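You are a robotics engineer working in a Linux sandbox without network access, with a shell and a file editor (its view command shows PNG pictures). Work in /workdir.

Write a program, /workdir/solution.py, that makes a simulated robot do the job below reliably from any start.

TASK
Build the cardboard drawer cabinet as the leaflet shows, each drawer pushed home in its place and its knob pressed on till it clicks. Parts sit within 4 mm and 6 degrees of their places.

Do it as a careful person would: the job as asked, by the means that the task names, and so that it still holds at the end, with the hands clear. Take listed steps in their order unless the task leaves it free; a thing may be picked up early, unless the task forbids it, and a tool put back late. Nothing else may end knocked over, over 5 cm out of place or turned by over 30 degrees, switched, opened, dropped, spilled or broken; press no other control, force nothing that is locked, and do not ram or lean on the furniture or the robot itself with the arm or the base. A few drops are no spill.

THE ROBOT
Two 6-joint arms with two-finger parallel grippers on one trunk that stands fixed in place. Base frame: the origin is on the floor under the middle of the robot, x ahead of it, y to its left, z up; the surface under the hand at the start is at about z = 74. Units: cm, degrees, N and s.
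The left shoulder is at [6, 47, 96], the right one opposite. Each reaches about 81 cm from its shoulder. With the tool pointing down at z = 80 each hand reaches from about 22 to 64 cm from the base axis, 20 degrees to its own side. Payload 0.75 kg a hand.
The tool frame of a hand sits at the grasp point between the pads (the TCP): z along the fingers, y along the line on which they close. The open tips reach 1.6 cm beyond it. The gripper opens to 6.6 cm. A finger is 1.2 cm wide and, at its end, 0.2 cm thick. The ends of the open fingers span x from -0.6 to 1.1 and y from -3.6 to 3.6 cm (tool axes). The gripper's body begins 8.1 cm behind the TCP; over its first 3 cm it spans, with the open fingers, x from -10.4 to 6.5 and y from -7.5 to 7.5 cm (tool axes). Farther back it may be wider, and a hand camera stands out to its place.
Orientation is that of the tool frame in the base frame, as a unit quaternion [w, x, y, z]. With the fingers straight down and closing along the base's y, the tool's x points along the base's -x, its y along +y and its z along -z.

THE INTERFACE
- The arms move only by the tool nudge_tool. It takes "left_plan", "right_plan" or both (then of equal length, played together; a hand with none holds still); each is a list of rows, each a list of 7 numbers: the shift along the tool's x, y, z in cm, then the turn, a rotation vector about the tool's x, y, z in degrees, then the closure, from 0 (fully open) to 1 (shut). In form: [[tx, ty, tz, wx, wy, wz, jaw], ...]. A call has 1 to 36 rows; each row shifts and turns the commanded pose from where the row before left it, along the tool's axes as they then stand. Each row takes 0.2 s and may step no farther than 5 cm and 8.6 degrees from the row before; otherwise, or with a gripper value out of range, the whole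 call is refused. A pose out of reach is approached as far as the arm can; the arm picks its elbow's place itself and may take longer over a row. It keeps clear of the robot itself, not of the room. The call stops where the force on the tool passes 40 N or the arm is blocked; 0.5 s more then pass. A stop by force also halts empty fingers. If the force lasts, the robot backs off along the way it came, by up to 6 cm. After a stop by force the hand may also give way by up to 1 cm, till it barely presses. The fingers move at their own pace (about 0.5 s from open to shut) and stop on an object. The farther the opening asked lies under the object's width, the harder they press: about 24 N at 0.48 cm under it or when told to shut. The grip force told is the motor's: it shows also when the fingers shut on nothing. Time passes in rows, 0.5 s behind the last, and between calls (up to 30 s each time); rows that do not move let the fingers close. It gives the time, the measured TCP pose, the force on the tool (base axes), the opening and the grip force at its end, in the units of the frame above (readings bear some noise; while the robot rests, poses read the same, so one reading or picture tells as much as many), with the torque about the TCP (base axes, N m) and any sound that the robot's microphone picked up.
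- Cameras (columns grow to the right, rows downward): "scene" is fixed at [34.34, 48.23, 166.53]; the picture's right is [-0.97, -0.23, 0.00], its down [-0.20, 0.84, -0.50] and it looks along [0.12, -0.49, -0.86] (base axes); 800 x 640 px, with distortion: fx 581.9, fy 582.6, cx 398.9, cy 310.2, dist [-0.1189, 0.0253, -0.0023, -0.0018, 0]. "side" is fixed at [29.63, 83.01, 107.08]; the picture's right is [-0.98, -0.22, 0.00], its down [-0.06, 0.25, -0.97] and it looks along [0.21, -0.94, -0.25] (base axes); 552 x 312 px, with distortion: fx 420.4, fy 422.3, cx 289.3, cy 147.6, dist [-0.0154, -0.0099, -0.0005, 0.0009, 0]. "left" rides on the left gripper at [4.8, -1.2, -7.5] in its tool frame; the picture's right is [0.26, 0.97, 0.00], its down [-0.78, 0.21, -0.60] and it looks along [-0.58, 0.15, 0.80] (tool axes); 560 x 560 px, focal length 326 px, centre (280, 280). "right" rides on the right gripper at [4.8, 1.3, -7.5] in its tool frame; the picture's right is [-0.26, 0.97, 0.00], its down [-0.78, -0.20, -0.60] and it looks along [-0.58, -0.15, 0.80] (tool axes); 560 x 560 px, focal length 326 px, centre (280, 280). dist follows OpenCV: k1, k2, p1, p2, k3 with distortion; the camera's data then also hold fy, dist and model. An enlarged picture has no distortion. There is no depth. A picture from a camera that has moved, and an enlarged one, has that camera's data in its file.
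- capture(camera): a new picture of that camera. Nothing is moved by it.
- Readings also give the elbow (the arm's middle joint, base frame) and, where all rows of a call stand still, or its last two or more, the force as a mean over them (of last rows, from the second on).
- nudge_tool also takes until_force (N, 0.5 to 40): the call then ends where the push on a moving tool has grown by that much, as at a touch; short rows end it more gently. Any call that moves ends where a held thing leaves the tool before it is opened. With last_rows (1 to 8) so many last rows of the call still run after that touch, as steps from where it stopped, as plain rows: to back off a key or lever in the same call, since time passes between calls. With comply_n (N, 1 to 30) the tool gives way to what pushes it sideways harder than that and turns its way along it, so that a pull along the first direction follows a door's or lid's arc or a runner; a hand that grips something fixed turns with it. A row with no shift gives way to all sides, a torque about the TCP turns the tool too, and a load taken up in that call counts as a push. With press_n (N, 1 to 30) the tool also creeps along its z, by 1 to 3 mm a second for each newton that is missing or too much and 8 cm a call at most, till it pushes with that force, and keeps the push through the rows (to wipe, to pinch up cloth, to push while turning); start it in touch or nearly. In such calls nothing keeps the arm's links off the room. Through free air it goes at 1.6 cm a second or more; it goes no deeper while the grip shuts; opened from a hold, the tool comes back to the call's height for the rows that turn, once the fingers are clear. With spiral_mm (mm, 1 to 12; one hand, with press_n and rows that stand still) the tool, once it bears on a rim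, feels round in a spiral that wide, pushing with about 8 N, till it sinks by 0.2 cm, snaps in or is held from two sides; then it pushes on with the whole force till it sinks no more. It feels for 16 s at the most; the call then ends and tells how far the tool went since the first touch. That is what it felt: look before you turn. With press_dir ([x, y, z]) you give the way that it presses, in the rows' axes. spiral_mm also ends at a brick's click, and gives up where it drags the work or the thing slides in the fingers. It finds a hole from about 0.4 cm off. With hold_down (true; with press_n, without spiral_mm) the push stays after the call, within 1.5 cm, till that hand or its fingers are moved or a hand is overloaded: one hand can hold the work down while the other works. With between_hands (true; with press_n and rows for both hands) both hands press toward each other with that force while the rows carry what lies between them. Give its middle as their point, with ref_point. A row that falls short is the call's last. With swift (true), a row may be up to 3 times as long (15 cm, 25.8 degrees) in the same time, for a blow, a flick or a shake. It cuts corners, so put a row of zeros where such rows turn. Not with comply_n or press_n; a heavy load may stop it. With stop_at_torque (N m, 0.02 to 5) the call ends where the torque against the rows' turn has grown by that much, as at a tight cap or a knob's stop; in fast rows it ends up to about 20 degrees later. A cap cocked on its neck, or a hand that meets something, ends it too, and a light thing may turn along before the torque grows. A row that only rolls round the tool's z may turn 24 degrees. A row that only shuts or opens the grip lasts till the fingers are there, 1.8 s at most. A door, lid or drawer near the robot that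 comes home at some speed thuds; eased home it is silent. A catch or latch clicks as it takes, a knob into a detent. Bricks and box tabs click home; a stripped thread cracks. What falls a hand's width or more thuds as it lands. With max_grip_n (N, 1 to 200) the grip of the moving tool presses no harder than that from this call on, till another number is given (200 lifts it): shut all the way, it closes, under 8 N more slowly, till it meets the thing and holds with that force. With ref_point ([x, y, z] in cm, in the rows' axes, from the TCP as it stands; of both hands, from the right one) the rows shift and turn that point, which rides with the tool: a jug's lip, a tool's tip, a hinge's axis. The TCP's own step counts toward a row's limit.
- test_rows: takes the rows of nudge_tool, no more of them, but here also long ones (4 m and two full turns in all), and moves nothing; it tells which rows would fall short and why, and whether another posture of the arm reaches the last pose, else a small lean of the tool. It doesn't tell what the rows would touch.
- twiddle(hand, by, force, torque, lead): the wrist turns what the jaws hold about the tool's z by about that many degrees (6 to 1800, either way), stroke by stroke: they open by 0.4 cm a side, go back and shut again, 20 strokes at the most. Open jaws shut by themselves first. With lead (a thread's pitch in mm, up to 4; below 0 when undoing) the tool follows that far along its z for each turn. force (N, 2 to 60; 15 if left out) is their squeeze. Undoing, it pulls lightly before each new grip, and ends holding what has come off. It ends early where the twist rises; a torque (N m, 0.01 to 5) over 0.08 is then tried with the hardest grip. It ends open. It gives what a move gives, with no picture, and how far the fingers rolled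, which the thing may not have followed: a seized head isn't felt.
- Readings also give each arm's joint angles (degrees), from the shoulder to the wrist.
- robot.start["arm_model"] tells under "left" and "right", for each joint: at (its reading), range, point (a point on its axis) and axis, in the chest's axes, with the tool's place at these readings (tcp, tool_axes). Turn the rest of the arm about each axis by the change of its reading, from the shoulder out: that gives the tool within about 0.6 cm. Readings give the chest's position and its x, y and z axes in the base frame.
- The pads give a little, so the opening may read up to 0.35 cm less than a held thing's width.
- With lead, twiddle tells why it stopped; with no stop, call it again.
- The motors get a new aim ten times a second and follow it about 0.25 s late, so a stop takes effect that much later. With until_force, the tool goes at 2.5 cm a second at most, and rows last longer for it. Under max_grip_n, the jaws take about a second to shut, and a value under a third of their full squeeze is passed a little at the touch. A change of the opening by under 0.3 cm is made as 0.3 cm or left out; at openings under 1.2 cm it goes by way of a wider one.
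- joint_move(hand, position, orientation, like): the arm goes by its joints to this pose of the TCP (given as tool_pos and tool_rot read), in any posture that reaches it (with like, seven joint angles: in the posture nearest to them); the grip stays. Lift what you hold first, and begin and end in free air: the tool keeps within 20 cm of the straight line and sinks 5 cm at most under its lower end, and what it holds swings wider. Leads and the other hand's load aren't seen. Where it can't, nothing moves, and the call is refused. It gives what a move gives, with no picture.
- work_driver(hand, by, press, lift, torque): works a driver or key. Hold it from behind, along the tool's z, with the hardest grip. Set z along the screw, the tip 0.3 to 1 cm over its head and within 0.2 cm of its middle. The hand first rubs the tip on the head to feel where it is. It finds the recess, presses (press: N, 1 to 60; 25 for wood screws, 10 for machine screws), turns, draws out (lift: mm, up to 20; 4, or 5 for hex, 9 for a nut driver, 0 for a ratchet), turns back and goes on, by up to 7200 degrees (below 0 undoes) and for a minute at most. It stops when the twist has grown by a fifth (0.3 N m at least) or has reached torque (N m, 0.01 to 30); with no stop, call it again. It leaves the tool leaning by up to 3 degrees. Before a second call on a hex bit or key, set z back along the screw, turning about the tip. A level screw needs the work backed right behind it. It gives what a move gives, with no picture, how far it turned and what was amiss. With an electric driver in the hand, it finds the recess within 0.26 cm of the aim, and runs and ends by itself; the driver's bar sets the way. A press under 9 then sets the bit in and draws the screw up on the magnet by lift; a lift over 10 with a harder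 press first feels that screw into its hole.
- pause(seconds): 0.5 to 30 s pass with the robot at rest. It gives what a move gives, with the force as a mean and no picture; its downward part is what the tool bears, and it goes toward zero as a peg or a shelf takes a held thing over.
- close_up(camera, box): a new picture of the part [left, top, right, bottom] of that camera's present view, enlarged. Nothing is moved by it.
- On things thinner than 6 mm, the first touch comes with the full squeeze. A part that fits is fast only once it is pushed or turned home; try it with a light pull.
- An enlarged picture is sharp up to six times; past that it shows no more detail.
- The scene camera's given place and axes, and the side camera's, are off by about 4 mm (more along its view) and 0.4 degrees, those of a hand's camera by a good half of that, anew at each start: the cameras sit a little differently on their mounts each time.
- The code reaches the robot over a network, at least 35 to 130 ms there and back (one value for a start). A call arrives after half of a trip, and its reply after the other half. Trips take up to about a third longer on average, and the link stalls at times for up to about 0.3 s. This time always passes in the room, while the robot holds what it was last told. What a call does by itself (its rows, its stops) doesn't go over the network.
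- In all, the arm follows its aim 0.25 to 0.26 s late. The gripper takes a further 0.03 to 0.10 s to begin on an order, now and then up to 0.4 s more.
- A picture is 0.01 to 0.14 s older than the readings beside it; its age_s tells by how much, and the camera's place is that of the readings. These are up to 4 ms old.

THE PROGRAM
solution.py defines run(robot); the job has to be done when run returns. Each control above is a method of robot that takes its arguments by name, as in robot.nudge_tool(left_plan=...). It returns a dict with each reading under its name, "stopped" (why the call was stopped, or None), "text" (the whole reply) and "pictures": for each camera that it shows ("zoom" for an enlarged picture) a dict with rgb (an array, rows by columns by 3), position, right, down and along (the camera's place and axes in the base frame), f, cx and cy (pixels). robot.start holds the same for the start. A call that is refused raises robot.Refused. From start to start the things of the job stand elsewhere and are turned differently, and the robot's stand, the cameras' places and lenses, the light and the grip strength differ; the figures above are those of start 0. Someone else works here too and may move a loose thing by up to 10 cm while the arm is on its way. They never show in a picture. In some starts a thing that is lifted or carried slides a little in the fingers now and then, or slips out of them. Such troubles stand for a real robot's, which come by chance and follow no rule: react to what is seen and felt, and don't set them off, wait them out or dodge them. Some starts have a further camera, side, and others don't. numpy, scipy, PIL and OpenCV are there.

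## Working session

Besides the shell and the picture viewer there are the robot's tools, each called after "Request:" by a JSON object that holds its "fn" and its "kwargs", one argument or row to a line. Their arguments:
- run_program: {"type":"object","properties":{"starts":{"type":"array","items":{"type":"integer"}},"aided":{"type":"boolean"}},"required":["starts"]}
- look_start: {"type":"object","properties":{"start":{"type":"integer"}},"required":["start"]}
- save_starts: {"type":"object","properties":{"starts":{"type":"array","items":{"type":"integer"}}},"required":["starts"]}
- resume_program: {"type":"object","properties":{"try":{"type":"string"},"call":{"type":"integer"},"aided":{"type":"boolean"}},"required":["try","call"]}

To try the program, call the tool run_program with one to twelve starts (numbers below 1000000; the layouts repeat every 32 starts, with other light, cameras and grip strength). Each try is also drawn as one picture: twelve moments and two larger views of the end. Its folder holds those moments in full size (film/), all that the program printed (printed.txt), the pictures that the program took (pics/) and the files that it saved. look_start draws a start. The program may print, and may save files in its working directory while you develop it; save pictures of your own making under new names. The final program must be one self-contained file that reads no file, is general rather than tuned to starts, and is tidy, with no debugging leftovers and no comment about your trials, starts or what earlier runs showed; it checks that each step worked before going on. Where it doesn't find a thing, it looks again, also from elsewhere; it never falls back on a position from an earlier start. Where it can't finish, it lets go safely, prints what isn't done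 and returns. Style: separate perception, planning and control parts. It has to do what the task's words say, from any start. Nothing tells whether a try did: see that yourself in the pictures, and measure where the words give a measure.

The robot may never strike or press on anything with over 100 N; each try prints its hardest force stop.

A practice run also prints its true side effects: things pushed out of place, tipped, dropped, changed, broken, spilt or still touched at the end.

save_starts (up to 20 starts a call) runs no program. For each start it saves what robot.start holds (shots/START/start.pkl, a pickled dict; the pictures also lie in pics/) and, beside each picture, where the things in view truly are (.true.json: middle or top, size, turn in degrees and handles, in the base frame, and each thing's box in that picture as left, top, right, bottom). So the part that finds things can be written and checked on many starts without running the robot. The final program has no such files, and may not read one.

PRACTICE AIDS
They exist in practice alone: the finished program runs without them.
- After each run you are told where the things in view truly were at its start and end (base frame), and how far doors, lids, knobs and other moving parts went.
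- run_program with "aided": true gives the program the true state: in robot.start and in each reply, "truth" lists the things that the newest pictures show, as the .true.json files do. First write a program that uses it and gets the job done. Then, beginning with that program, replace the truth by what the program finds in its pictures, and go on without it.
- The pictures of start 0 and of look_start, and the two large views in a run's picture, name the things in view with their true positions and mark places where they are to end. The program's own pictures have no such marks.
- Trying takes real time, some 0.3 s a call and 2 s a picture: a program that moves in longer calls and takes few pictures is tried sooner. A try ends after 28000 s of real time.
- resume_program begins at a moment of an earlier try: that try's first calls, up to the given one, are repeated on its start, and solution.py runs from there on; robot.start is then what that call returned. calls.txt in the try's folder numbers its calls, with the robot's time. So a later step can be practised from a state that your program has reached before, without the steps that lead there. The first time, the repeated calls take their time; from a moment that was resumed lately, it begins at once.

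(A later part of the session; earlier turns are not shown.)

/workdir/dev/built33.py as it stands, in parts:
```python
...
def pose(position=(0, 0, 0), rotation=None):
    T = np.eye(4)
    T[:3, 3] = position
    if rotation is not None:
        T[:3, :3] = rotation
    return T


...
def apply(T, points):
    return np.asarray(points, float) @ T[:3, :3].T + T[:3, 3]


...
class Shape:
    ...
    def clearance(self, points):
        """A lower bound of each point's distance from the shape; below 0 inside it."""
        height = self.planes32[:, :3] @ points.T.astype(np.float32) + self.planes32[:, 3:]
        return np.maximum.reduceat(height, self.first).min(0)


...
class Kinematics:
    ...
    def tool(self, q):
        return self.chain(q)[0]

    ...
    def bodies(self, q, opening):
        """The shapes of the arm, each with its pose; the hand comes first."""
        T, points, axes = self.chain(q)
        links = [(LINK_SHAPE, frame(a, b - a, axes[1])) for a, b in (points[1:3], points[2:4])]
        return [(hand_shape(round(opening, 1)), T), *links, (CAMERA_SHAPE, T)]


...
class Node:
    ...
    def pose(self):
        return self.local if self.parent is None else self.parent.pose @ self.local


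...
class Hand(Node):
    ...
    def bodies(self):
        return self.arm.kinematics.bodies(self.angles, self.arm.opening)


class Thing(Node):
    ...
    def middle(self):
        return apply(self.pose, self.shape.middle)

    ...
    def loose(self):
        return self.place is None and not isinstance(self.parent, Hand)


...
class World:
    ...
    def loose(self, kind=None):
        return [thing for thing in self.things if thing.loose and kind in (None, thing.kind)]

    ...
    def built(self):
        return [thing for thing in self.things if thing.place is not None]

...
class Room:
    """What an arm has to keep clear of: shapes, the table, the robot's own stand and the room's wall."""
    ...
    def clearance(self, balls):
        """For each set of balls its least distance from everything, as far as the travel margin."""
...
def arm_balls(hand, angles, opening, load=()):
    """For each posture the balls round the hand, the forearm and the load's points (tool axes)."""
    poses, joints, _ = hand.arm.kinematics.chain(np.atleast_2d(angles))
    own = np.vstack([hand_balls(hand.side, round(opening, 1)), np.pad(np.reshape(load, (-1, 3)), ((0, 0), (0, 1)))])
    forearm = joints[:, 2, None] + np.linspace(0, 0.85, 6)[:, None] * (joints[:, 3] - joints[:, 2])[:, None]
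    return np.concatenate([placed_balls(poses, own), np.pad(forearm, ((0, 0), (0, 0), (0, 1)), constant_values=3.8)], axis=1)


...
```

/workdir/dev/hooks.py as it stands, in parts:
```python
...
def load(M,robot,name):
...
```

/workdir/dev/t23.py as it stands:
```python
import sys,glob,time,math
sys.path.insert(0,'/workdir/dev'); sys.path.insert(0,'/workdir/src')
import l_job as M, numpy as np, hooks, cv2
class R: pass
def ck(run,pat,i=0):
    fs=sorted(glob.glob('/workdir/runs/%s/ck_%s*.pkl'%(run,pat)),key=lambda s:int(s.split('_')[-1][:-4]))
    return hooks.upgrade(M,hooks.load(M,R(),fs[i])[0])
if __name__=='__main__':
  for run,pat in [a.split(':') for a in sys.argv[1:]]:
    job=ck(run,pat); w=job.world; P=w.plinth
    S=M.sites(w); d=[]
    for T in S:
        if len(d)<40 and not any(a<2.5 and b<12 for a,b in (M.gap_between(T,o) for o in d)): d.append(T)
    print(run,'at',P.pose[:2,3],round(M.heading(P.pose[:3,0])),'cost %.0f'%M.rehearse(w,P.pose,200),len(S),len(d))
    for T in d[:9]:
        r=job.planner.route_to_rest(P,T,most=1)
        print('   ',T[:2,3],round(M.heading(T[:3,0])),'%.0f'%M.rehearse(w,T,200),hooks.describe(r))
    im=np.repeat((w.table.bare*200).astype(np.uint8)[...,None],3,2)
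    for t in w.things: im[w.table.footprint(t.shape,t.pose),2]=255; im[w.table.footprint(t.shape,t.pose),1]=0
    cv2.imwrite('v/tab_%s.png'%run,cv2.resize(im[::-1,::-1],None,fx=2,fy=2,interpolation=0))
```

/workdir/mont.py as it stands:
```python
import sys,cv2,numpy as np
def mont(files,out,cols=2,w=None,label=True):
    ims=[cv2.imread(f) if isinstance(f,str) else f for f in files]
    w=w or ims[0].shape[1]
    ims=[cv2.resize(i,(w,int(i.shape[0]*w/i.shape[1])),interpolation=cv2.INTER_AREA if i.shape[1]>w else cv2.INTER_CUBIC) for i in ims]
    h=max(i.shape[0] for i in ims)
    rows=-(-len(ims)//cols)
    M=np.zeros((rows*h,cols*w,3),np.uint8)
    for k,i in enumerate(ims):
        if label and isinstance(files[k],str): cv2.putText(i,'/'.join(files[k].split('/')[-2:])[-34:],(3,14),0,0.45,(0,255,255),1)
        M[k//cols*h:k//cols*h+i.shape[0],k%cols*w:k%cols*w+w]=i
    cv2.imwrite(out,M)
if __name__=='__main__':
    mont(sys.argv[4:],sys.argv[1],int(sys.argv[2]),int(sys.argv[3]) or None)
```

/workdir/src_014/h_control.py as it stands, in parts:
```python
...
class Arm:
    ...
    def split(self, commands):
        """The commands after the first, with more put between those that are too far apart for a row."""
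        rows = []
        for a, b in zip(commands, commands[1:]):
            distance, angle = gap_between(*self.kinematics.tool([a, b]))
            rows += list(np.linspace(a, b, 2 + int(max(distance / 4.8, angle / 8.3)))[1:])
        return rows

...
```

```bash
cd /workdir; sed -n 378,470p runs/034_start10/log.txt | cut -c1-190; grep -E "^(17[5-9]|18[0-7]) " runs/034_start10/moves.txt | cut -c1-220
```

```text
  BELIEF back[ 0.03  0.11 -0.04]
== lower wall 3 t=266 call=171 real=929
  route pick l w0.60 tilt14 c0.1 | hand over l w0.60 tilt90 c0.4,r w0.60 tilt90 c0.4F[44.  6. 93.] | fit r w0.60 tilt15 c0.1 0.4s
 clear_way wall lower wall 3 t=266 call=171 real=930
  route pick l w0.60 tilt14 c0.1 | hand over l w0.60 tilt90 c0.4,r w0.60 tilt90 c0.4F[44.  6. 93.] | fit r w0.60 tilt15 c0.1 0.4s
 pick wall  t=266 call=171 real=930
   #85 left wall s0.63 n225 c0.88 ok [-0.13 -0.06 -0.07] [0.2 0.1 0.1]
   #85 left wall s0.56 n176 c0.50 ok [-0.01  0.01  0.15] [ 0.  -0.6 -0.5]
   #85 left wall s0.71 n211 c0.67 ok [-0.08 -0.03  0.18] [0.7 0.7 0.1]
      surprise 28
    settle 0.18 -> 0.12 in 3
   #86 left wall s0.72 n260 c0.91 ok [-0.02 -0.02 -0.03] [0.1 0.1 0.2]
   #86 left wall s0.68 n185 c0.57 ok [ 0.04 -0.04  0.2 ] [ 0.4 -0.7  0.1]
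      surprise 36
   #86 left wall s0.45 n211 c0.44 ok [0.48 0.09 0.06] [ 3.4  0.4 -0.9]
   #86 left wall s0.69 n97 c0.72 ok [ 0.04 -0.05  0.19] [ 0.2 -0.2  0.2]
    settle 0.26 -> 0.15 in 4
  close_on left wall  t=282 call=183 real=957
    shut 0.50 of 0.60 off [ 0.06 -0.    0.02]
   #87 left wall(held) s0.76 n186 c0.97 ok [-0.02 -0.   -0.04] [ 0.1  0.1 -0.2]
  route hand over l w0.60 tilt90 c0.4,r w0.60 tilt90 c0.4F[44.  6. 93.] | fit r w0.60 tilt15 c0.1 0.3s
 hand_over wall   t=285 call=186 real=967
   t=289 left STOP stopped in row 11 (left hand): the held thing left the tool; the commanded pose is now the measured one 
!! SETBACK the wall has slipped out of the left hand t=289 call=187
  TRUTH plinth [48.6, -6.1, 75.7] -100.0 wall[-0.  -0.5  4.8] y0 t0; wall[-9.6 -0.4  4.8] y0 t0; back[0.  4.5 7.9] y0 t0
  BELIEF back[ 0.03  0.11 -0.04]
== lower wall 3 t=289 call=187 real=972
 hunt wall t=289 call=187 real=972
   #88 scene plinth s0.61 n478 c0.82 ok [-0.03  0.01  0.01] [ 0.2 -0.1 -0. ]
   #88 scene white drawer s0.91 n136 c0.77 ok [ 0.   -0.02 -0.03] [-0.  -0.1 -0. ]
   #88 scene wall s0.79 n161 c0.85 ok [-0.02 -0.04 -0.06] [0.1 0.  0.1]
   #88 scene wall s0.72 n157 c0.74 ok [-0.01 -0.03 -0.04] [ 0.1 -0.3  0.2]
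   #88 scene wall s0.78 n154 c0.83 ok [-0.02 -0.07 -0.08] [-0.2 -0.  -0. ]
   #88 scene wall s0.81 n152 c0.87 ok [-0.03 -0.03 -0.05] [ 0.2  0.1 -0. ]
   #88 scene roof s0.54 n456 c0.78 ok [-0.04 -0.1  -0.01] [ 0.3 -0.3 -0. ]
  found wall [49.6 10.2 74.4] margin inf
   #88 scene wall wide s0.50 n167 c0.58 ok [ 0.49 -0.31 -0.58] [-0.1 -0.7  0.5]
  route pick l w5.60 tilt10 c2.1 | hand over l w5.60 tilt46 c0.1,r w0.60 tilt46 c0.1[44.  6. 93.] | fit r w0.60 tilt15 c1.0 0.2s
 clear_way wall lower wall 3 t=298 call=190 real=989
  route pick l w5.60 tilt10 c2.1 | hand over l w5.60 tilt46 c0.1,r w0.60 tilt46 c0.1[44.  6. 93.] | fit r w0.60 tilt15 c1.0 0.1s
 pick wall  t=298 call=190 real=989
   #89 left wall s0.34 n277 c0.60 ok [-0.14  0.34 -0.4 ] [ 1.8 -0.7 -0.4]
   #89 left wall s0.43 n225 c0.70 ok [ 0.73  3.57 -0.14] [ 3.2 -2.7 -7.2]
    settle 0.22 -> 0.16 in 1
   #90 left wall s0.36 n325 c0.64 ok [ 0.12 -0.02 -0.01] [ 0.7  0.1 -0.1]
   #90 left wall s0.46 n331 c0.65 ok [0.36 0.03 0.01] [ 2.3  4.2 -8.5]
    settle 0.55 -> 0.50 in 6
  close_on left wall  t=317 call=202 real=1023
!! SETBACK the left hand shut to 4.4 cm on the wall t=322 call=205
  TRUTH plinth [48.6, -6.1, 75.7] -100.0 wall[-0.  -0.5  4.8] y0 t0; wall[-9.6 -0.4  4.8] y0 t0; back[0.  4.5 7.9] y0 t0
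  BELIEF back[ 0.03  0.1  -0.04]
== lower wall 3 t=322 call=205 real=1034
 visit  t=322 call=205 real=1034
   #91 left wall s0.13 n180 c0.66 NO [ 0.09 -0.05  0.25] [0.  0.3 0. ]
   #91 left wall s0.55 n183 c0.78 ok [-0.4  -0.49  1.14] [ 2.9 -0.8 -5.9]
   #91 left wall s0.19 n119 c0.48 NO [ 0.48 -0.01 -0.05] [-0.4 -1.5 -0.7]
   #91 left wall s0.62 n94 c0.75 ok [-1.51 -0.36  0.29] [-0.5 -5.5  0.7]
   #91 left plinth s0.61 n444 c0.82 ok [ 0.13 -0.09  0.05] [ 0.3 -0.2 -0.4]
   #91 left roof s0.41 n111 c0.69 ok [ 0.02 -0.16  0.06] [ 0.1 -0.   0.5]
   #91 left roof s0.54 n113 c0.64 ok [ 1.63 -0.13  0.41] [-2.9 -0.4  0.5]
   #91 left wall s0.19 n71 c0.63 NO [ 0.03  0.02 -0.04] [ 0.1 -0.1  0.1]
   #91 left wall s0.70 n78 c0.69 ok [-1.32 -0.19  0.68] [ 1.5  2.7 -0.4]
   #91 left wall s0.16 n64 c0.90 NO [ 0.03  0.04 -0.03] [-0.  -0.  -0.2]
   #91 left wall s0.30 n52 c0.95 ok [0.21 0.76 0.06] [-1.2  0.5 -1. ]
  route pick l w5.60 tilt15 c2.9 | hand over l w5.60 tilt46 c0.1,r w0.60 tilt46 c0.1[52. -6. 93.] | fit r w0.60 tilt15 c0.2 0.2s
 clear_way wall lower wall 3 t=324 call=207 real=1040
  route pick l w5.60 tilt15 c2.9 | hand over l w5.60 tilt46 c0.1,r w0.60 tilt46 c0.1[52. -6. 93.] | fit r w0.60 tilt15 c0.2 0.1s
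 pick wall  t=324 call=207 real=1040
   #92 left wall s0.49 n236 c0.73 ok [-0.28 -0.07  0.13] [ 0.1  0.3 -1.8]
    settle 0.39 -> 0.23 in 2
   #93 left wall s0.42 n265 c0.76 ok [ 0.11 -0.12  0.11] [ 0.1  0.5 -0.5]
   #93 left wall s0.38 n237 c0.74 ok [-0.08  0.86  0.08] [-0.6  0.3  5. ]
   t=335 left STOP stopped in row 2 (left hand): the force on the tool passed its limit at 40 N (the readings are from after the stop); the commanded pose is now the measured one 
    settle 1.27 -> 1.24 in 2
!! SETBACK the left arm was stopped: stopped in row 2 (left hand): the force on the tool passed its limit at 40 N (the readings are from after the stop); the commanded pose is now the measur
  TRUTH plinth [48.6, -6.1, 75.7] -100.0 wall[-0.  -0.5  4.8] y0 t0; wall[-9.6 -0.4  4.8] y0 t0; back[0.  4.5 7.9] y0 t0
  BELIEF back[ 0.03  0.1  -0.04]
== lower wall 3 t=335 call=216 real=1060
 find_rack t=335 call=216 real=1060
 visit  t=341 call=218 real=1074
   #95 left wall s0.50 n151 c0.67 ok [-0.58 -0.15  0.05] [-0.6  1.5  0.8]
      surprise 30
   #95 left wall s0.86 n135 c0.67 ok [-1.15  0.13  0.18] [-0.1 -0.5  1.3]
   #95 left wall s0.81 n152 c0.81 ok [ 0.38  0.42 -0.25] [-0.9 -2.   1.7]
      surprise 30
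   #95 left wall s0.81 n151 c0.81 ok [ 0.41  0.42 -0.29] [-0.9 -2.2  1.8]
   #95 left wall s0.79 n91 c0.92 ok [0.01 0.18 0.09] [ 0.7  0.5 -0.4]
   #95 left wall s0.44 n133 c0.15 NO [-0.25  0.03 -0.14] [-0.1 -0.1  0.2]
   #95 left wall s0.62 n153 c0.24 ok [ 0.23  0.48 -0.39] [-0.5  9.1  0.2]
   #95 left roof s0.24 n233 c0.64 NO [ 0.01 -0.08  0.2 ] [-0.3  0.2  0.5]
   #95 left roof s0.59 n259 c0.72 ok [-1.31 -0.08  0.42] [-1.6 -0.8  0.6]
   #95 left wall s0.59 n116 c0.68 ok [0.   0.34 0.06] [ 0.3 -0.4 -0.6]
 visit  t=346 call=220 real=1082
175 left n 2 q [-39.1  36.1  84.7  11.8  47.  -53.5] dq [ 0.1  0.1  0.5  0.  -1.1  0.3] lead [0.3 0.6 0.1 0.5 0.2 0.1] at [48.8 16.1 82.1] F [1.2, -0.1, 1.1]
176 left n 2 q [-39.1  36.1  84.1  11.7  47.9 -53.2] dq [ 0.   0.  -0.6 -0.1  0.9  0.3] lead [ 0.2  0.6 -0.5  0.6 -0.  -0.3] at [48.8 16.1 82.4] F [-3.9, 3.0, -0.1]
177 left n 2 q [-39.1  36.1  84.4  11.6  48.1 -53. ] dq [ 0.  -0.   0.4 -0.1  0.2  0.2] lead [ 0.2  0.6  0.1  0.7 -0.2 -0.4] at [48.6 16.3 82.2] F [-0.7, 0.3, 0.8]
179 left n 5 q [-38.8  39.   83.6  12.   46.3 -53.6] dq [ 0.3  2.9 -0.9  0.4 -1.8 -0.6] lead [ 0.2  0.8 -0.4  1.  -1.  -0.7] at [49.1 16.3 80.1] F [-4.9, 3.2, 2.1]
180 left n 2 q [-38.7  39.1  83.6  12.4  45.  -53.8] dq [ 0.   0.1 -0.   0.5 -1.3 -0.2] lead [ 0.2  0.9 -0.3  0.8 -0.4 -0.5] at [49.5 16.  80.1] F [-2.9, 1.5, 1.7]
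181 left n 2 q [-38.7  39.1  83.5  12.5  44.9 -53.7] dq [ 0.1  0.  -0.   0.  -0.   0. ] lead [ 0.2  0.8 -0.3  0.8  0.1 -0.6] at [49.5 16.1 80.1] F [-2.7, 2.6, 1.5]
182 left n 2 q [-38.7  39.2  83.6  12.7  45.3 -54.2] dq [-0.   0.   0.   0.2  0.4 -0.4] lead [ 0.2  0.8 -0.4  0.6  0.2 -0.2] at [49.4 16.2 80. ] F [-1.4, 1.1, 0.7]
183 left n 2 q [-38.7  39.2  83.6  12.3  45.3 -54.1] dq [ 0.   0.   0.  -0.4 -0.   0.1] lead [ 0.2  0.8 -0.4  0.6  0.2 -0.5] at [49.4 16.2 79.9] F [0.2, -0.7, 1.3]
184 left n 1 q [-38.7  39.3  83.5  12.3  45.8 -54.2] dq [-0.   0.1 -0.1  0.   0.5 -0.1] lead [ 0.2  0.7 -0.2  0.6 -0.3 -0.4] at [49.3 16.2 79.9] F [-0.6, 0.7, 1.2]
185 left n 10 q [-38.8  32.8  80.2  10.9  55.8 -51.6] dq [-0.  -6.5 -3.2 -1.4 10.   2.5] lead [ 0.2 -1.2 -0.4  0.4 -0.1 -0.1] at [49.2 16.3 86.9] F [0.4, -1.0, -3.3]
187 left n 20 q [-30.2  39.4  79.1 -45.7  74.4  -4.9] dq [  8.6   6.6  -1.2 -56.6  18.7  46.7] lead [ 0.  -0.   0.1 -0.  -0.1  0.1] at [40.9 10.8 86.7] F [0.5, 0.5, 2.0]
```

```bash
cd /workdir; python mont.py v/m.png 3 520 runs/034_start10/o/087.jpg runs/034_start10/o/088.jpg runs/034_start10/o/089.jpg runs/034_start10/o/090.jpg runs/034_start10/o/091.jpg runs/034_start10/o/093.jpg
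cd dev; cat > t38.py <<'E'
from t23 import *
import re, g_planner
def move(run,c):
    for l in open('/workdir/runs/%s/moves.txt'%run):
        if int(l.split()[0])==c:
            a=[np.array(x.split(),float) for x in re.findall(r'\[([^\],]*)\]',l)]; return a[0]*M.DEG,a[1]*M.DEG
for run,c,n in (('034_start10',187,87),):
    f=sorted(glob.glob('/workdir/runs/%s/m/%03d_*.pkl'%(run,n)))[-1]
    eyes=hooks.load(M,R(),f)[0]; w=eyes.world
    L,Rr=w.hands['left'],w.hands['right']; load=L.load
    q,dq=move(run,c)
    Q=np.linspace(q-dq,q,12)+L.parent.offsets
    pts=M.apply(load.local,load.kind.points)
    B=M.arm_balls(L,Q,0.6,pts)
    g_planner.TRAVEL_MARGIN=20
    print('right at',Rr.pose[:3,3])
    print('tool',L.arm.kinematics.tool(Q)[:,:3,3].round(1).tolist())
    print('  arm  ',M.Room(Rr.bodies(),None).clearance(B).round(1))
    print('  cab  ',M.Room([(t.kind.shape,t.pose) for t in w.built()],None).clearance(B).round(1))
    for t in w.loose():
        if t is not load: print(t.kind.name,t.middle.round(1),M.Room([(t.kind.shape,t.pose)],None).clearance(B).round(1))
E
OMP_NUM_THREADS=1 python t38.py
```

```text
right at [ 46.14 -24.11  88.04]
tool [[48.9, 16.3, 86.8], [47.8, 16.2, 86.0], [46.8, 16.0, 85.4], [45.8, 15.7, 84.9], [44.8, 15.3, 84.6], [43.9, 14.8, 84.4], [43.0, 14.2, 84.4], [42.2, 13.5, 84.5], [41.6, 12.9, 84.8], [41.1, 12.2, 85.3], [40.7, 11.5, 85.9], [40.4, 10.8, 86.7]]
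  arm   [20 20 20 20 20 20 20 20 20 20 20 20]
  cab   [6 5 5 6 6 6 7 6 4 3 3 2]
plinth [48.1 -6.2 78. ] [10  9  9  9  8  7  6  5  4  3  3  4]
white drawer [ 35.6 -23.6  79. ] [18 18 18 18 18 19 18 18 18 18 18 18]
deck [ 56.9 -41.3  75.8] [20 20 20 20 20 20 20 20 20 20 20 20]
wall [48.7 31.8 77.1] [12 12 12 11 10 10  9  8  8  8  8  8]
wall [48.8 27.8 77.1] [9 9 8 8 8 9 9 8 8 7 7 6]
wall [48.9 24.  77.1] [6 6 6 6 6 6 6 6 6 7 7 7]
wall [49.  20.1 77.1] [3 3 3 3 3 3 4 4 4 5 5 6]
red drawer [ 35.7 -40.2  79.1] [20 20 20 20 20 20 20 20 20 20 20 20]
roof [35.8 19.6 76.1] [5 4 4 3 3 2 2 2 2 3 4 5]
green drawer [ 44.  -34.6  79.1] [20 20 20 20 20 20 20 20 20 20 20 20]
yellow drawer [ 36.2 -52.2  79.1] [20 20 20 20 20 20 20 20 20 20 20 20]
blue drawer [ 43.4 -46.7  79. ] [20 20 20 20 20 20 20 20 20 20 20 20]
knob [ 28.5 -49.7  75.5] [20 20 20 20 20 20 20 20 20 20 20 20]
knob [ 28.7 -44.6  75.7] [20 20 20 20 20 20 20 20 20 20 20 20]
knob [ 29.  -39.6  75.7] [20 20 20 20 20 20 20 20 20 20 20 20]
knob [ 32.9 -45.8  75.5] [20 20 20 20 20 20 20 20 20 20 20 20]
knob [ 29.2 -34.5  75.7] [20 20 20 20 20 20 20 20 20 20 20 20]
```

View /workdir/v/m.png

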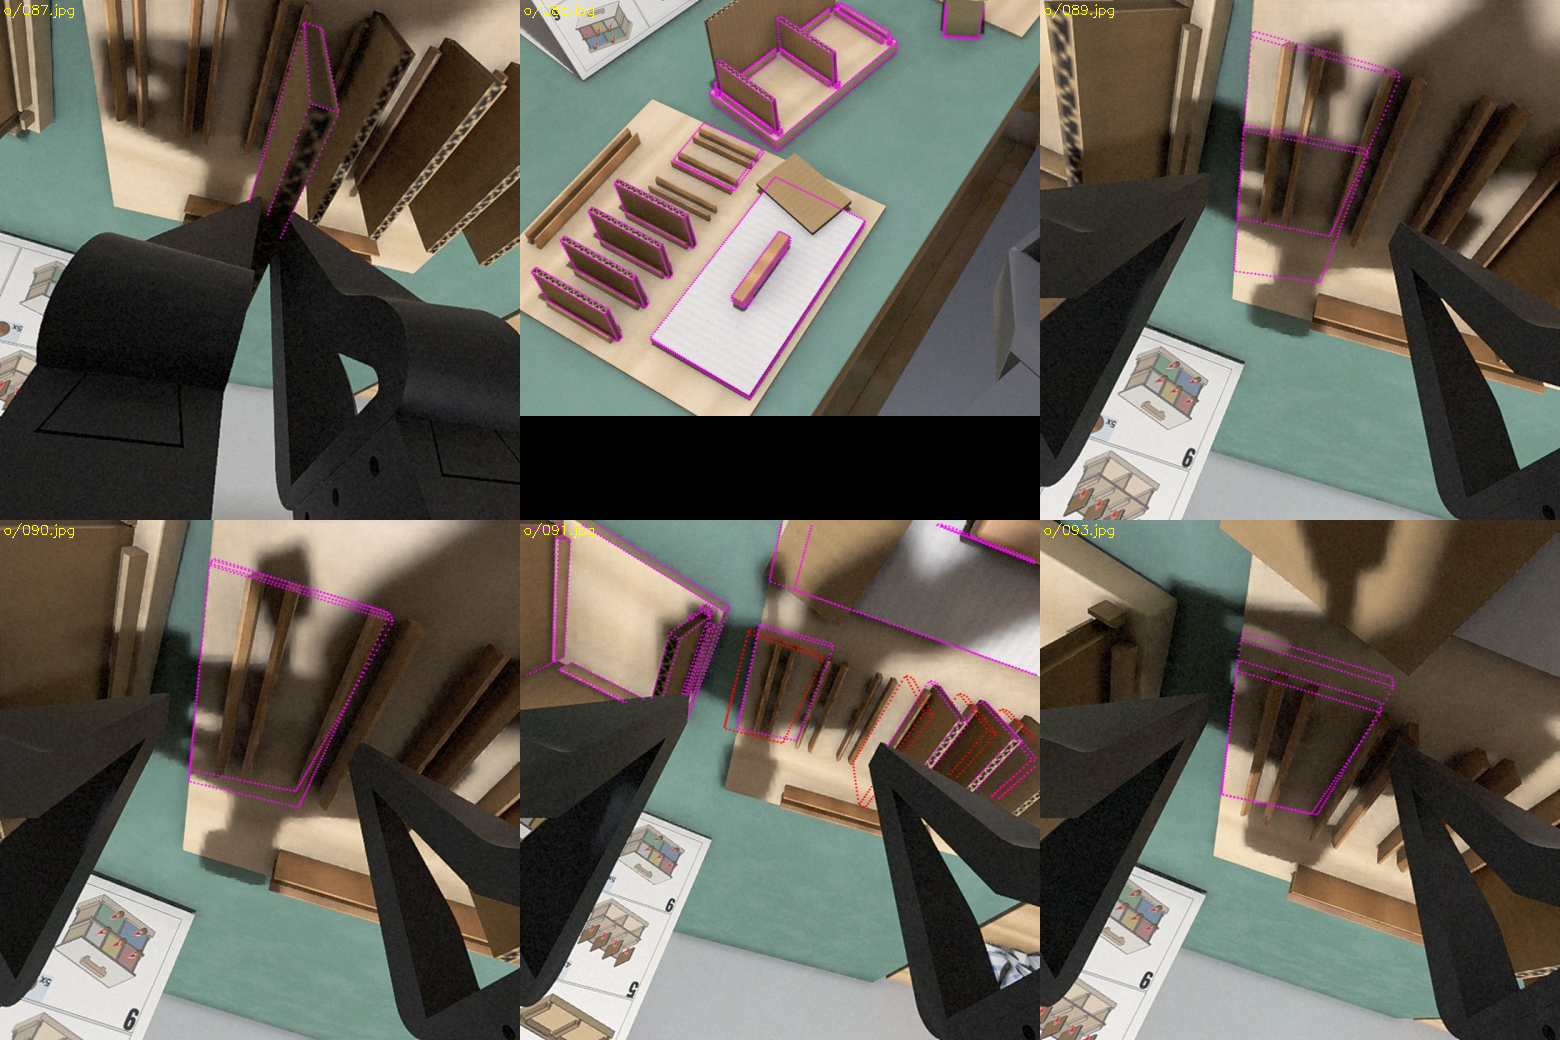

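```bash
cd /workdir; cat src/e1_search.py; cat src/e2_eyes.py
```

```text
from e_search import *  # dev

# =============================================================================
# Perception, part 4: searching the table for a part in several views at once
# =============================================================================


def sphere_points(count):
    k = np.arange(count) + 0.5
    z, around = 1 - 2 * k / count, k * math.pi * (3 - math.sqrt(5))
    return np.column_stack([np.sqrt(1 - z**2) * np.cos(around), np.sqrt(1 - z**2) * np.sin(around), z])


SIGHT_LINES, SKETCH_POINTS, SKETCH_DISTANCE = sphere_points(160).astype(np.float32), 90, 60.0


@functools.cache
class Sketches:
    """For each sight line, points spread over the faces and over the edges that show of a shape.
    Every third of the face points lies just outside of the outline instead."""

    def __init__(self, shape):
        self.shape, self.rng = shape, np.random.default_rng(0)
        eyes = [frame(shape.middle + SKETCH_DISTANCE * line, -line, np.cross(line, (0.3, 0.5, 0.8))) for line in SIGHT_LINES]
        self.points, self.planes, areas = map(np.array, zip(*map(self.faces, eyes)))
        self.edges = np.array([self.outline(eye) for eye in eyes], np.float32)
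        self.weights = areas / areas.mean()
        self.paints, self.paint_of = np.unique(shape.paints, axis=0, return_inverse=True)

    def spread_over(self, items):
        return self.rng.permutation(items[np.linspace(0, len(items) - 1, SKETCH_POINTS).astype(int)])

    def faces(self, eye):
        corners, rim = apply(inverse(eye), self.shape.vertices), min(0.4 * self.shape.radius, 1.0) / SKETCH_DISTANCE
        low, high = (corners[:, :2] / corners[:, 2:]).min(0) - rim, (corners[:, :2] / corners[:, 2:]).max(0) + rim
        grid = (np.indices((26, 26)).reshape(2, -1).T + self.rng.uniform(size=(26 * 26, 2))) / 26
        rays = np.pad(low + grid * (high - low), ((0, 0), (0, 1)), constant_values=1) @ eye[:3, :3].T
        reach, plane = self.shape.cast(eye[:3, 3], rays)
        hits, misses = np.flatnonzero(np.isfinite(reach)), np.flatnonzero(np.isinf(reach))
        gaps, nearest = cKDTree(rays[hits]).query(rays[misses])
        reach[misses], plane[misses] = reach[hits[nearest]], plane[hits[nearest]]
        chosen = self.spread_over(hits)
        chosen[2::3] = self.rng.choice(misses[gaps < 1.3 * rim], SKETCH_POINTS // 3)
        return np.float32(eye[:3, 3] + rays[chosen] * reach[chosen, None]), plane[chosen], np.prod(high - low) * len(hits)

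    def outline(self, eye):
        ends = self.shape.ends[showing_edges(self.shape, eye[:3, 3])]
        runs = ends[:, 1] - ends[:, 0]
        lengths = np.linalg.norm(np.cross(runs, eye[:3, 2]), axis=1)
        edge = np.sort(self.rng.choice(len(ends), 500, p=lengths / lengths.sum()))
        points = ends[edge, 0] + self.rng.uniform(0.05, 0.95, (500, 1)) * runs[edge]
        chosen = self.spread_over(np.flatnonzero(self.shape.cast(eye[:3, 3], points - eye[:3, 3], 0.02)[0] >= 1))
        return np.concatenate([points[chosen], points[chosen] + 0.1 * unit(runs[edge[chosen]])])


def paint_density(seen, paints, lit):
    """How likely tones are for paints on faces that look up (lit = 1) or aside (lit = 0)."""
    def bell(x, middle, width):
        return np.exp(-0.5 * ((x - middle) / width) ** 2) / (2.5 * width)

    shade, miss, scatter = colour_miss(seen, paints)
    brightness = 0.7 * lit * bell(shade, 0.03, 0.14) + (1 - 0.7 * lit) * bell(shade, 1.0, 0.55)
    return brightness * np.exp(-0.5 * miss**2) / (2 * math.pi * scatter**2)


def edge_maps(tones):
    """For eight directions, how much more of an edge runs that way near each pixel than is usual around there."""
    dx, dy = (cv2.Sobel(tones, cv2.CV_32F, *order, scale=1 / 8) for order in ((1, 0), (0, 1)))
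    across = [np.linalg.norm(math.cos(a) * dy - math.sin(a) * dx, axis=2) for a in np.arange(8) * math.pi / 8]
    clean = [np.maximum(across[k] - 1.3 * across[(k + 4) % 8], 0) ** 2 for k in range(8)]
    near = [cv2.GaussianBlur(cv2.dilate(c / (c + 0.035**2), np.ones((3, 3))), (0, 0), 1.0) for c in clean]
    return np.array([m - 0.6 * cv2.GaussianBlur(m, (0, 0), 8) - 0.15 for m in near])


class Evidence:
    """A view at half size that tells how much better a shape would explain its pixels than what is known so far."""

    def __init__(self, view, bodies):
        self.view, self.tones, self.ratios = view, view.level(1), {}
        self.edges, self.bare = edge_maps(self.tones), is_teal(self.tones)
        cells = np.clip((self.tones - np.float32([2.5, -1.6, -1.6])) / 0.08, 0, 39).astype(int)
        counts = np.zeros((40, 40, 40))
        np.add.at(counts, tuple(cells.reshape(-1, 3).T), 1 / (cells[..., 0].size * 0.08**3))
        self.background = ndimage.gaussian_filter(counts, (1.5, 0.6, 0.6))[tuple(np.moveaxis(cells, -1, 0))] + 0.3
        self.depth = np.full(self.tones.shape[:2], 1e4, np.float32)
        self.explain(view.arms + bodies)

    def explain(self, bodies):
        """Takes in things (base frame) that are known to be there."""
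        back, (rows, columns) = inverse(self.view.pose), self.depth.shape
        pixels = np.moveaxis(np.indices(self.depth[::2, ::2].shape)[::-1], 0, -1) * 4.0
        paints, normals, depth = (a.repeat(2, 0).repeat(2, 1)[:rows, :columns] for a in render(self.view, pixels, [(shape, back @ T) for shape, T in bodies]))
        front = depth < self.depth
        self.background[front] += np.nan_to_num(paint_density(self.tones[front], paints[front], normals[front][:, 2] > 0.7))
        self.edges[:, ndimage.binary_dilation(front, iterations=2)] *= 0.4
        self.depth, self.ratios = np.minimum(self.depth, depth), {}

    def ratio(self, paint, lit):
        if (paint, lit) not in self.ratios:
            odds = paint_density(self.tones, np.float32(paint), lit) / self.background
            self.ratios[paint, lit] = np.log(np.where(self.bare, 0.1, 0.6) + 0.8 * np.minimum(odds, 50)).astype(np.float32)
        return self.ratios[paint, lit]

    def cells(self, points, poses):
        """Row, column and visibility of each pose's points, and their pixels."""
        points = points @ poses[:, :3, :3].transpose(0, 2, 1) + poses[:, None, :3, 3]
        pixels = self.view.project(points)
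        u, v = np.moveaxis((pixels.clip(0, self.view.size - 2) / 2 + 0.5).astype(int), -1, 0)
        return v, u, self.view.inside(pixels) & (points[..., 2] > 2) & (points[..., 2] < self.depth[v, u] + 0.5), pixels

    def score(self, shape, poses, count):
        """The evidence for each pose of the shape from so many of its face points (with all of them, from its edges too), and the share that shows."""
        sketches, seen = Sketches(shape), (inverse(self.view.pose) @ poses).astype(np.float32)
        line = np.argmax((inverse(seen)[:, :3, 3] - np.float32(shape.middle)) @ SIGHT_LINES.T, axis=1)
        planes = sketches.planes[line, :count]
        maps = np.array([[self.ratio(tuple(paint), lit) for lit in (0, 1)] for paint in sketches.paints])
        lit = np.take_along_axis(poses[:, 2, :3] @ shape.planes[:, :3].T > 0.7, planes, axis=1)
        v, u, shows, _ = self.cells(sketches.points[line, :count], seen)
        ratios = maps[sketches.paint_of[planes], lit.astype(int), v, u] * shows
        ratios[:, 2::3] = -1.5 * np.maximum(ratios[:, 2::3], 0)
        score = 1.5 * ratios.mean(1)
        if count == SKETCH_POINTS:
            v, u, shows, pixels = self.cells(sketches.edges[line], seen)
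            runs = pixels[:, count:] - pixels[:, :count]
            way = np.rint(np.arctan2(runs[..., 1], runs[..., 0]) * 8 / math.pi).astype(int) % 8
            score += 6 * (self.edges[way, v[:, :count], u[:, :count]] * shows[:, :count]).mean(1)
        return score * np.sqrt(sketches.weights[line]), shows.mean(1)


@dataclass
class Find:
    """A thing as several views agree on it; margin is by how much it beats its look-alikes."""

    model: Model
    pose: np.ndarray
    covariance: np.ndarray
    merit: float = -math.inf
    good: bool = False
    margin: float = math.inf


def has_room(model, T, bodies):
    """Whether the model lies above the table and clear of the bodies."""
    points, middle = apply(T, model.points), apply(T, model.shape.middle)
    if points[:, 2].min() < TABLE_TOP - 1.5:
        return False
    for shape, other in bodies:
        if np.linalg.norm(apply(other, shape.middle) - middle) < shape.radius + model.shape.radius:
            local = apply(inverse(other), (points + middle) / 2)
            if np.mean(np.all((local > shape.low - 0.3) & (local < shape.high + 0.3), axis=1)) > 0.35:
                return False
    return True


class Search:
    """Bodies are what is known to be there. Hints are poses, by model, that are worth a try besides those in which it can lie."""

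    def __init__(self, views, bodies, hints=()):
        self.views, self.bodies, self.hints = views, list(bodies), dict(hints)
        self.evidence = [Evidence(view, self.bodies) for view in views]

    def explain(self, shape, T):
        self.bodies.append((shape, T))
        for evidence in self.evidence:
            evidence.explain([(shape, T)])

    def score(self, shape, poses, count=SKETCH_POINTS):
        batches = [np.sum([evidence.score(shape, poses[i : i + 4000], count) for evidence in self.evidence], axis=0) for i in range(0, len(poses), 4000)]
        score, shown = np.concatenate(batches, axis=1)
        return score / np.maximum(shown, 1) ** 0.7 - 3 * np.maximum(0.4 - shown, 0)

    def may_hold(self, points):
        """Which points show in some view, and in none with the bare table behind them."""
        cells = [(evidence, *evidence.cells(points, inverse(evidence.view.pose)[None])[:3]) for evidence in self.evidence]
        return np.any([shows for *_, shows in cells], axis=0)[0] & ~np.any([shows & evidence.bare[v, u] for evidence, v, u, shows in cells], axis=0)[0]

    def guesses(self, shape, rest, low, high, count):
        """Distinct poses of the shape, resting that way between the corners low and high, that look likely."""
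        rng = np.random.default_rng(0)
        pitch = float(np.clip(shape.radius / 4, 0.5, 2.0))
        spots = np.mgrid[low[0] : high[0] : pitch, low[1] : high[1] : pitch].reshape(2, -1).T
        yaws = np.arange(0, 360, 90 if shape.radius < 2 else 20 if shape.radius < 8 else 10)

        def poses(states):
            T = np.repeat(np.eye(4)[None], len(states), axis=0)
            T[:, :3, :3], T[:, :3, 3] = about(2, states[:, 3] * DEG), states[:, :3]
            return T @ rest

        def ranked(states, points):
            return states[np.argsort(-self.score(shape, poses(states), points))]

        def distinct(states, count):
            chosen = []
            while len(chosen) < count and len(states):
                chosen.append(states[0])
                gaps = states - states[0]
                turned = np.abs((gaps[:, 3] + 180) % 360 - 180) * DEG * 0.4 * max(shape.radius - 1.6, 0)
                states = states[np.hypot(gaps[:, 0], gaps[:, 1]) + turned > 2 * pitch]
            return np.array(chosen)

        spots = np.pad(spots, ((0, 0), (0, 1)), constant_values=(TABLE_TOP + TRAY_TOP) / 2)
        spots = spots[self.may_hold(spots + apply(rest, shape.middle))]
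        if len(spots) == 0:
            return np.zeros((0, 4, 4))
        states = np.column_stack([np.repeat(spots, len(yaws), axis=0), np.tile(yaws, len(spots))])
        states = ranked(ranked(states, 24)[:3000], 75)
        for scale, seeds in ((1.0, 40), (0.5, 20), (0.25, 2 * count)):
            states = distinct(states, max(seeds, count))
            tries = states[:, None] + scale * rng.normal(size=(len(states), 80, 4)) * [0.5 * pitch, 0.5 * pitch, 0.2, 8] * (np.arange(80) > 0)[:, None]
            tries[..., 2] = tries[..., 2].clip(TABLE_TOP, TRAY_TOP)
            states = ranked(tries.reshape(-1, 4), SKETCH_POINTS)
        return poses(distinct(states, count))

    def verify(self, model, T):
        """Fits the model in view after view, the closest first."""
        def closeness(view):
            seen = apply(inverse(view.pose) @ T, shape.vertices)
            return np.mean(view.inside(view.project(seen)) & (seen[:, 2] > 2)) * view.f / max(seen[:, 2].mean(), 1)

        shape, fits, colours = model.shape, [], []
        covariance = resting_doubt(model, T, 0.6, 6, 0.25, min(40 / shape.radius, 6))
        for view in sorted((view for view in self.views if closeness(view) > 1), key=closeness, reverse=True)[:4]:
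            back = inverse(view.pose)
            blockers = in_the_way(shape, back @ T, [(other, back @ at) for other, at in self.bodies + view.arms])
            noise = carried(spread(0.3, 0.7), pose(-shape.middle))
            fit = fit_shape(view, shape, back @ T, covariance + noise, blockers)
            if fit.count >= FEWEST_POINTS:
                fits.append(fit)
                colours.append(colour_agreement(view, shape, fit.pose, blockers))
                if fit.support > GOOD_SUPPORT:
                    information, pull = fit.evidence(back @ T, noise)
                    covariance = np.linalg.inv(np.linalg.inv(covariance) + information)
                    T = moved(T, covariance @ pull)
                elif len(fits) == 1 and fit.support < GOOD_SUPPORT - 0.08:
                    break
        if not fits:
            return Find(model, T, covariance)
        support, colour = np.average([[fit.support for fit in fits], colours], axis=1, weights=[fit.count for fit in fits])
        merit = sum(fit.merit for fit in fits) + 0.5 * shape.radius * self.score(shape, T[None])[0]
        return Find(model, T, covariance, merit, support > 0.4 and colour > GOOD_COLOUR and merit > 5.5 and has_room(model, T, self.bodies))

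    def find(self, model, low, high):
        """The best find between the corners, or None."""
        guesses = np.concatenate([self.guesses(model.shape, rest, low, high, 5) for rest in model.stable_rests])
        guesses = list(guesses[np.argsort(-self.score(model.shape, guesses))[:10]]) if len(guesses) else []
        finds = [self.verify(model, T) for T in guesses + [T for hinted, T in self.hints.items() if hinted is model]]
        best = max((find for find in finds if find.good), key=lambda find: find.merit, default=None)
        if best is None or not model.lookalikes:
            return best
        rivals = sorted([best, *(self.verify(model, best.pose @ move) for move in model.lookalikes)], key=lambda find: -find.merit)
        return replace(rivals[0], margin=rivals[0].merit - rivals[1].merit)

    def find_all(self, models, low, high):
        """Yields as many of the models as can be found, the clearest first; each one found helps to find the rest."""
        models = list(models)
        while finds := [find for model in dict.fromkeys(models) if (find := self.find(model, low, high))]:
            finds.sort(key=lambda find: -find.merit / find.model.shape.radius)
            for find in finds:
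                if find is finds[0] or (find.merit > 5 * find.model.shape.radius and has_room(find.model, find.pose, self.bodies)):
                    models.remove(find.model)
                    self.explain(find.model.shape, find.pose)
                    yield find
from e1_search import *  # dev

# =============================================================================
# Perception, part 5: taking pictures and updating the belief from them
# =============================================================================

WORK_AREA = np.array([[19.0, -68.0], [71.0, 56.0]])


@dataclass
class Sight:
    """What one picture says of a thing: whether enough of it is in view, whether it is there, and the fit."""

    in_view: bool
    found: bool
    fit: Fit
    colour: float = 0.0
    surprise: float = 0.0


def agreement(sights):
    """From 0 to 1, how well a thing fits in all those pictures that it is in."""
    sights = [sight for sight in sights if sight.in_view]
    return sum(s.fit.count * s.fit.support * min(0.5 + s.colour, 1) for s in sights) / max(sum(s.fit.count for s in sights), 1)


class Eyes:
    def __init__(self, link, world):
        self.link, self.world = link, world
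        self.gains = {name: [view.gains] for name, view in world.lenses.items()}
        self.fixed = [name for name in world.cameras if name not in world.hands]
        for side in world.hands:
            self.check_fingers(self.restamp(world.lenses[side]))

    def framing(self, camera, points, margin):
        """The box round the points in the camera's picture, and its share of that picture's width; None if they are out of its sight."""
        lens, seen = self.world.lenses[camera], apply(inverse(self.world.cameras[camera].pose), points)
        pixels = lens.project_distorted(seen)
        if np.mean(lens.inside(pixels) & (seen[:, 2] > 2)) < 0.2:
            return None, 1.0
        low, high = pixels.min(0).clip(0, lens.size), pixels.max(0).clip(0, lens.size)
        share = np.clip(((high - low + 2 * margin * lens.f / seen[:, 2].mean()) / lens.size).max(), 1 / 6, 1)
        half = share * lens.size / 2
        middle = np.clip((low + high) / 2, half, lens.size - half)
        return [int(v) for v in (*np.ceil(middle - half), *np.floor(middle + half))], share

    def shoot(self, camera, points=None, margin=2.0):
        """A new view from the camera, enlarged round the points. A fixed camera gives None if they are out of its sight."""
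        world = self.world
        if camera in world.hands:
            self.link.refresh()
        box, share = (None, 1.0) if points is None else self.framing(camera, points, margin)
        if camera in world.hands and share > 0.5:
            picture = self.link.call("capture", camera=camera)["pictures"][camera]
        elif box is None:
            return None
        else:
            picture = self.link.call("close_up", camera=camera, box=box)["pictures"]["zoom"]
        view = View(picture, camera, self.gains[camera])
        for hand in world.hands.values():
            hand.catch_up()
        return self.restamp(view)

    def shots(self, cameras, things):
        """New views of the things from those of the cameras that have them in sight."""
        points = np.concatenate([apply(thing.pose, thing.shape.vertices) for thing in things])
        return list(filter(None, [self.shoot(camera, points) for camera in dict.fromkeys(cameras)]))

    def restamp(self, view):
        """Gives a view that was just taken the camera's and the arms' poses as they are now believed."""
        view.pose = self.world.cameras[view.camera].pose
        view.arms = [body for hand in self.world.hands.values() for body in hand.bodies()[: 1 if hand.side == view.camera else 4]]
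        return view

    def overview(self, cameras, area):
        """Enlarged views from fixed cameras that together cover an area of the table."""
        (x0, y0), (x1, y1) = area
        cuts = np.linspace(y0, y1, 2 + int((y1 - y0) / 44))
        tiles = [np.mgrid[x0:x1:4j, a:b:4j, TABLE_TOP : TABLE_TOP + 8 : 2j].reshape(3, -1).T for a, b in itertools.pairwise(cuts)]
        return list(filter(None, [self.shoot(camera, tile, 1.0) for camera in cameras for tile in tiles]))

    def blockers(self, view, thing):
        """All else that may hide the thing, in the camera's axes."""
        world = self.world
        others = [other for other in world.things if other is not thing]
        bodies = [(other.shape, other.pose) for other in others if not other.firm]
        back = inverse(view.pose)
        return [(shape, back @ T) for shape, T in bodies + view.arms]

    def sight(self, view, thing, doubt=None):
        """Fits the thing near where it is believed to be (within the given doubt, or the belief's), without changing the belief."""
        belief = self.world.belief
        T, slopes = belief.relative(self.world.cameras[view.camera], thing)
        doubt = (belief.doubt(slopes) if doubt is None else doubt) + carried(spread(0.06, 0.3), pose(-thing.shape.middle))
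        blockers = in_the_way(thing.shape, T, self.blockers(self.restamp(view), thing))
        fit = fit_shape(view, thing.shape, T, doubt, blockers)
        if fit.count < FEWEST_POINTS:
            return Sight(False, False, fit)
        colour = colour_agreement(view, thing.shape, fit.pose, blockers)
        return Sight(True, fit.support > GOOD_SUPPORT and (colour > GOOD_COLOUR or fit.count * (fit.support - GOOD_SUPPORT) > 25), fit, colour)

    def accept(self, view, node, fit, middle, floor=1.0, size_doubt=0.0):
        """Takes in a fit. The doubt about the apparent size, as a share, is one about the distance."""
        belief = self.world.belief
        T, slopes = belief.relative(self.world.cameras[view.camera], node)
        farther = size_doubt * np.pad(middle - inverse(T)[:3, 3], (0, 3))
        noise = floor**2 * carried(spread(0.025, 0.12), pose(-middle)) + np.outer(farther, farther)
        surprise = belief.fuse(slopes, *fit.evidence(T, noise))
        self.restamp(view)
        return surprise

    def check(self, view, thing, doubt=None):
        """Updates the belief if the thing shows where it should."""
        sight = self.sight(view, thing, doubt)
        if sight.found:
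            sight.surprise = self.accept(view, thing, sight.fit, thing.shape.middle, size_doubt=0.07 * (thing.kind is KNOB))
        return sight

    def measure(self, views, thing, leeway):
        """Updates the belief from views of one moment. If the thing fits much better elsewhere within the leeway (a covariance),
        it is taken to have moved there. Returns whether it was found, or None if it is not in view."""
        belief, before = self.world.belief, self.world.belief.save()
        sights = {view: sight for view in views if view.shows(thing) > 0.1 and (sight := self.check(view, thing)).in_view}
        if not sights:
            return None
        if agreement(sights.values()) < 0.43 or any(sight.surprise > 30 or not sight.found for sight in sights.values()):
            bar, best, believed = max(agreement(sights.values()) + 0.1, 0.42), belief.save(), thing.local
            caution = 0.006 * min(400 / sum(sight.fit.count for sight in sights.values()), 1)
            twins = [(other.shape, other.pose) for other in self.world.things if other.kind is thing.kind and other is not thing]
            for first in sorted(sights, key=lambda view: sights[view].fit.support - 0.001 * sights[view].fit.count)[:2]:
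                belief.restore(before)
                thing.loosen(leeway)
                allowed = belief.covariance[thing.columns, thing.columns] + spread(0.05, 0.3)
                again = {view: self.check(view, thing) for view in sorted(sights, key=lambda view: view is not first)}
                again[first] = self.sight(first, thing) if len(again) > 1 else again[first]
                step = step_between(believed, thing.local)
                if agreement(again.values()) > bar + caution * min(step @ np.linalg.solve(allowed, step), 30) and has_room(thing.kind, thing.pose, twins):
                    bar, best, sights = agreement(again.values()), belief.save(), again
            belief.restore(best)
        found = any(sight.found for sight in sights.values())
        if found and not thing.certain and self.tell_apart(thing, {view: sight.fit for view, sight in sights.items() if sight.fit.support > 0.18}):
            sights = {view: self.check(view, thing) for view in sights}
        return found and agreement(sights.values()) > GOOD_SUPPORT - 0.03

    def tell_apart(self, thing, fits):
        """Weighs the fits in some views against the thing's look-alikes; returns whether it took one of these to be better.
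        Only its underside tells for sure which way round the roof is."""
        kind, shape, leads = thing.kind, thing.shape, 0.0
        doubt = carried(spread(0.15, 1.5), pose(-shape.middle))
        for view, fit in fits.items():
            blockers = in_the_way(shape, fit.pose, self.blockers(self.restamp(view), thing))
            merits = np.array([fit_shape(view, shape, fit.pose @ move, doubt, blockers).merit for move in [np.eye(4), *kind.lookalikes]])
            leads += merits[1:] - merits[0]
        clear = min(1.1 * shape.radius, 7.0)
        shown = kind is not ROOF or any(unit(inverse(fit.pose)[:3, 3]) @ kind.telling > 0.2 for fit in fits.values())
        thing.certain = shown and abs(max(leads)) > clear
        if max(leads) > 0.6 * clear:
            thing.shift_by(kind.lookalikes[np.argmax(leads)], doubt)
        return max(leads) > 0.6 * clear

    def check_fingers(self, view):
        """Learns from the open fingers how the hand's camera sits."""
        hand = self.world.hands[view.camera]
        T, slopes = self.world.belief.relative(self.world.cameras[view.camera], hand)
        fit = fit_shape(view, Shape(finger_tips(hand.arm.opening)), T, self.world.belief.doubt(slopes) + spread(0.03, 0.1))
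        if fit.support > 0.35:
            self.accept(view, hand, fit, FINGERTIP, 2.0)

    def look_for(self, models, views, area):
        """Searches the views for the models and adds what is found to the world."""
        world = self.world
        for view in views:
            view.pose = world.cameras[view.camera].pose if view.camera in self.fixed else view.pose
        search = Search(views, world.obstacles() + world.phantoms, world.last_seen)
        for group in ([model for model in models if model is not KNOB], [model for model in models if model is KNOB]):
            for find in search.find_all(group, *world.table.clip(area)):
                for kind, T in RACKED if find.model is RACK else [(find.model, np.eye(4))]:
                    thing = self.adopt(kind, find.pose @ T, carried(find.covariance, T), find.margin, views)
                    thing.slot = (kind, T) if find.model is RACK else None

    def find_rack(self, panels, views, area):
        """Searches the views for all of the panels at once, as they stand in their holders."""
        find = Search(views, self.world.obstacles(panels) + self.world.phantoms).find(Rack([panel.slot for panel in panels]), *area)
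        for panel in panels if find is not None else ():
            T = find.pose @ panel.slot[1]
            panel.reset(None, T, resting_doubt(panel.kind, T, 0.4, 1.5, 0.2, 1.0))

    def find_cabinet(self, views, area):
        """Searches the views for the plinth with all that is built on it; it is taken not to have been turned round."""
        plinth = self.world.plinth
        parts = [plinth, *self.world.built()]
        model = Model("cabinet", [solid.placed(inverse(plinth.pose) @ part.pose) for part in parts for solid in part.kind.shape.solids], [Z])
        find = Search(views, self.world.obstacles(parts)).find(model, *area)
        if find is not None:
            across = find.pose[:3, 0] * np.sign(find.pose[:3, 0] @ plinth.pose[:3, 0])
            T = flat_pose(*find.pose[:2, 3], TABLE_TOP, heading(across))
            plinth.reset(None, T, resting_doubt(PLINTH, T, 0.6, 2.0))

    def adopt(self, kind, T, covariance, margin, views):
        """Adds a part that was found. What fixed cameras alone have seen of it shares their error."""
        near = covariance + carried(spread(0.15, 1.0), pose(-kind.shape.middle))
        fixed = all(view.camera in self.fixed for view in views)
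        if kind is PLINTH:
            T, near = flat_pose(*T[:2, 3], TABLE_TOP, heading(T[:3, 0])), resting_doubt(kind, T, 0.6, 1.5)
        thing = self.world.add(kind, T, near + resting_doubt(kind, T, 2.0 if fixed else 0.3, 1.0))
        thing.certain = not kind.lookalikes or (margin > min(4 * kind.shape.radius, 14) and kind is not ROOF)
        for view in views if fixed else ():
            self.check(view, thing, near)
        return thing
```

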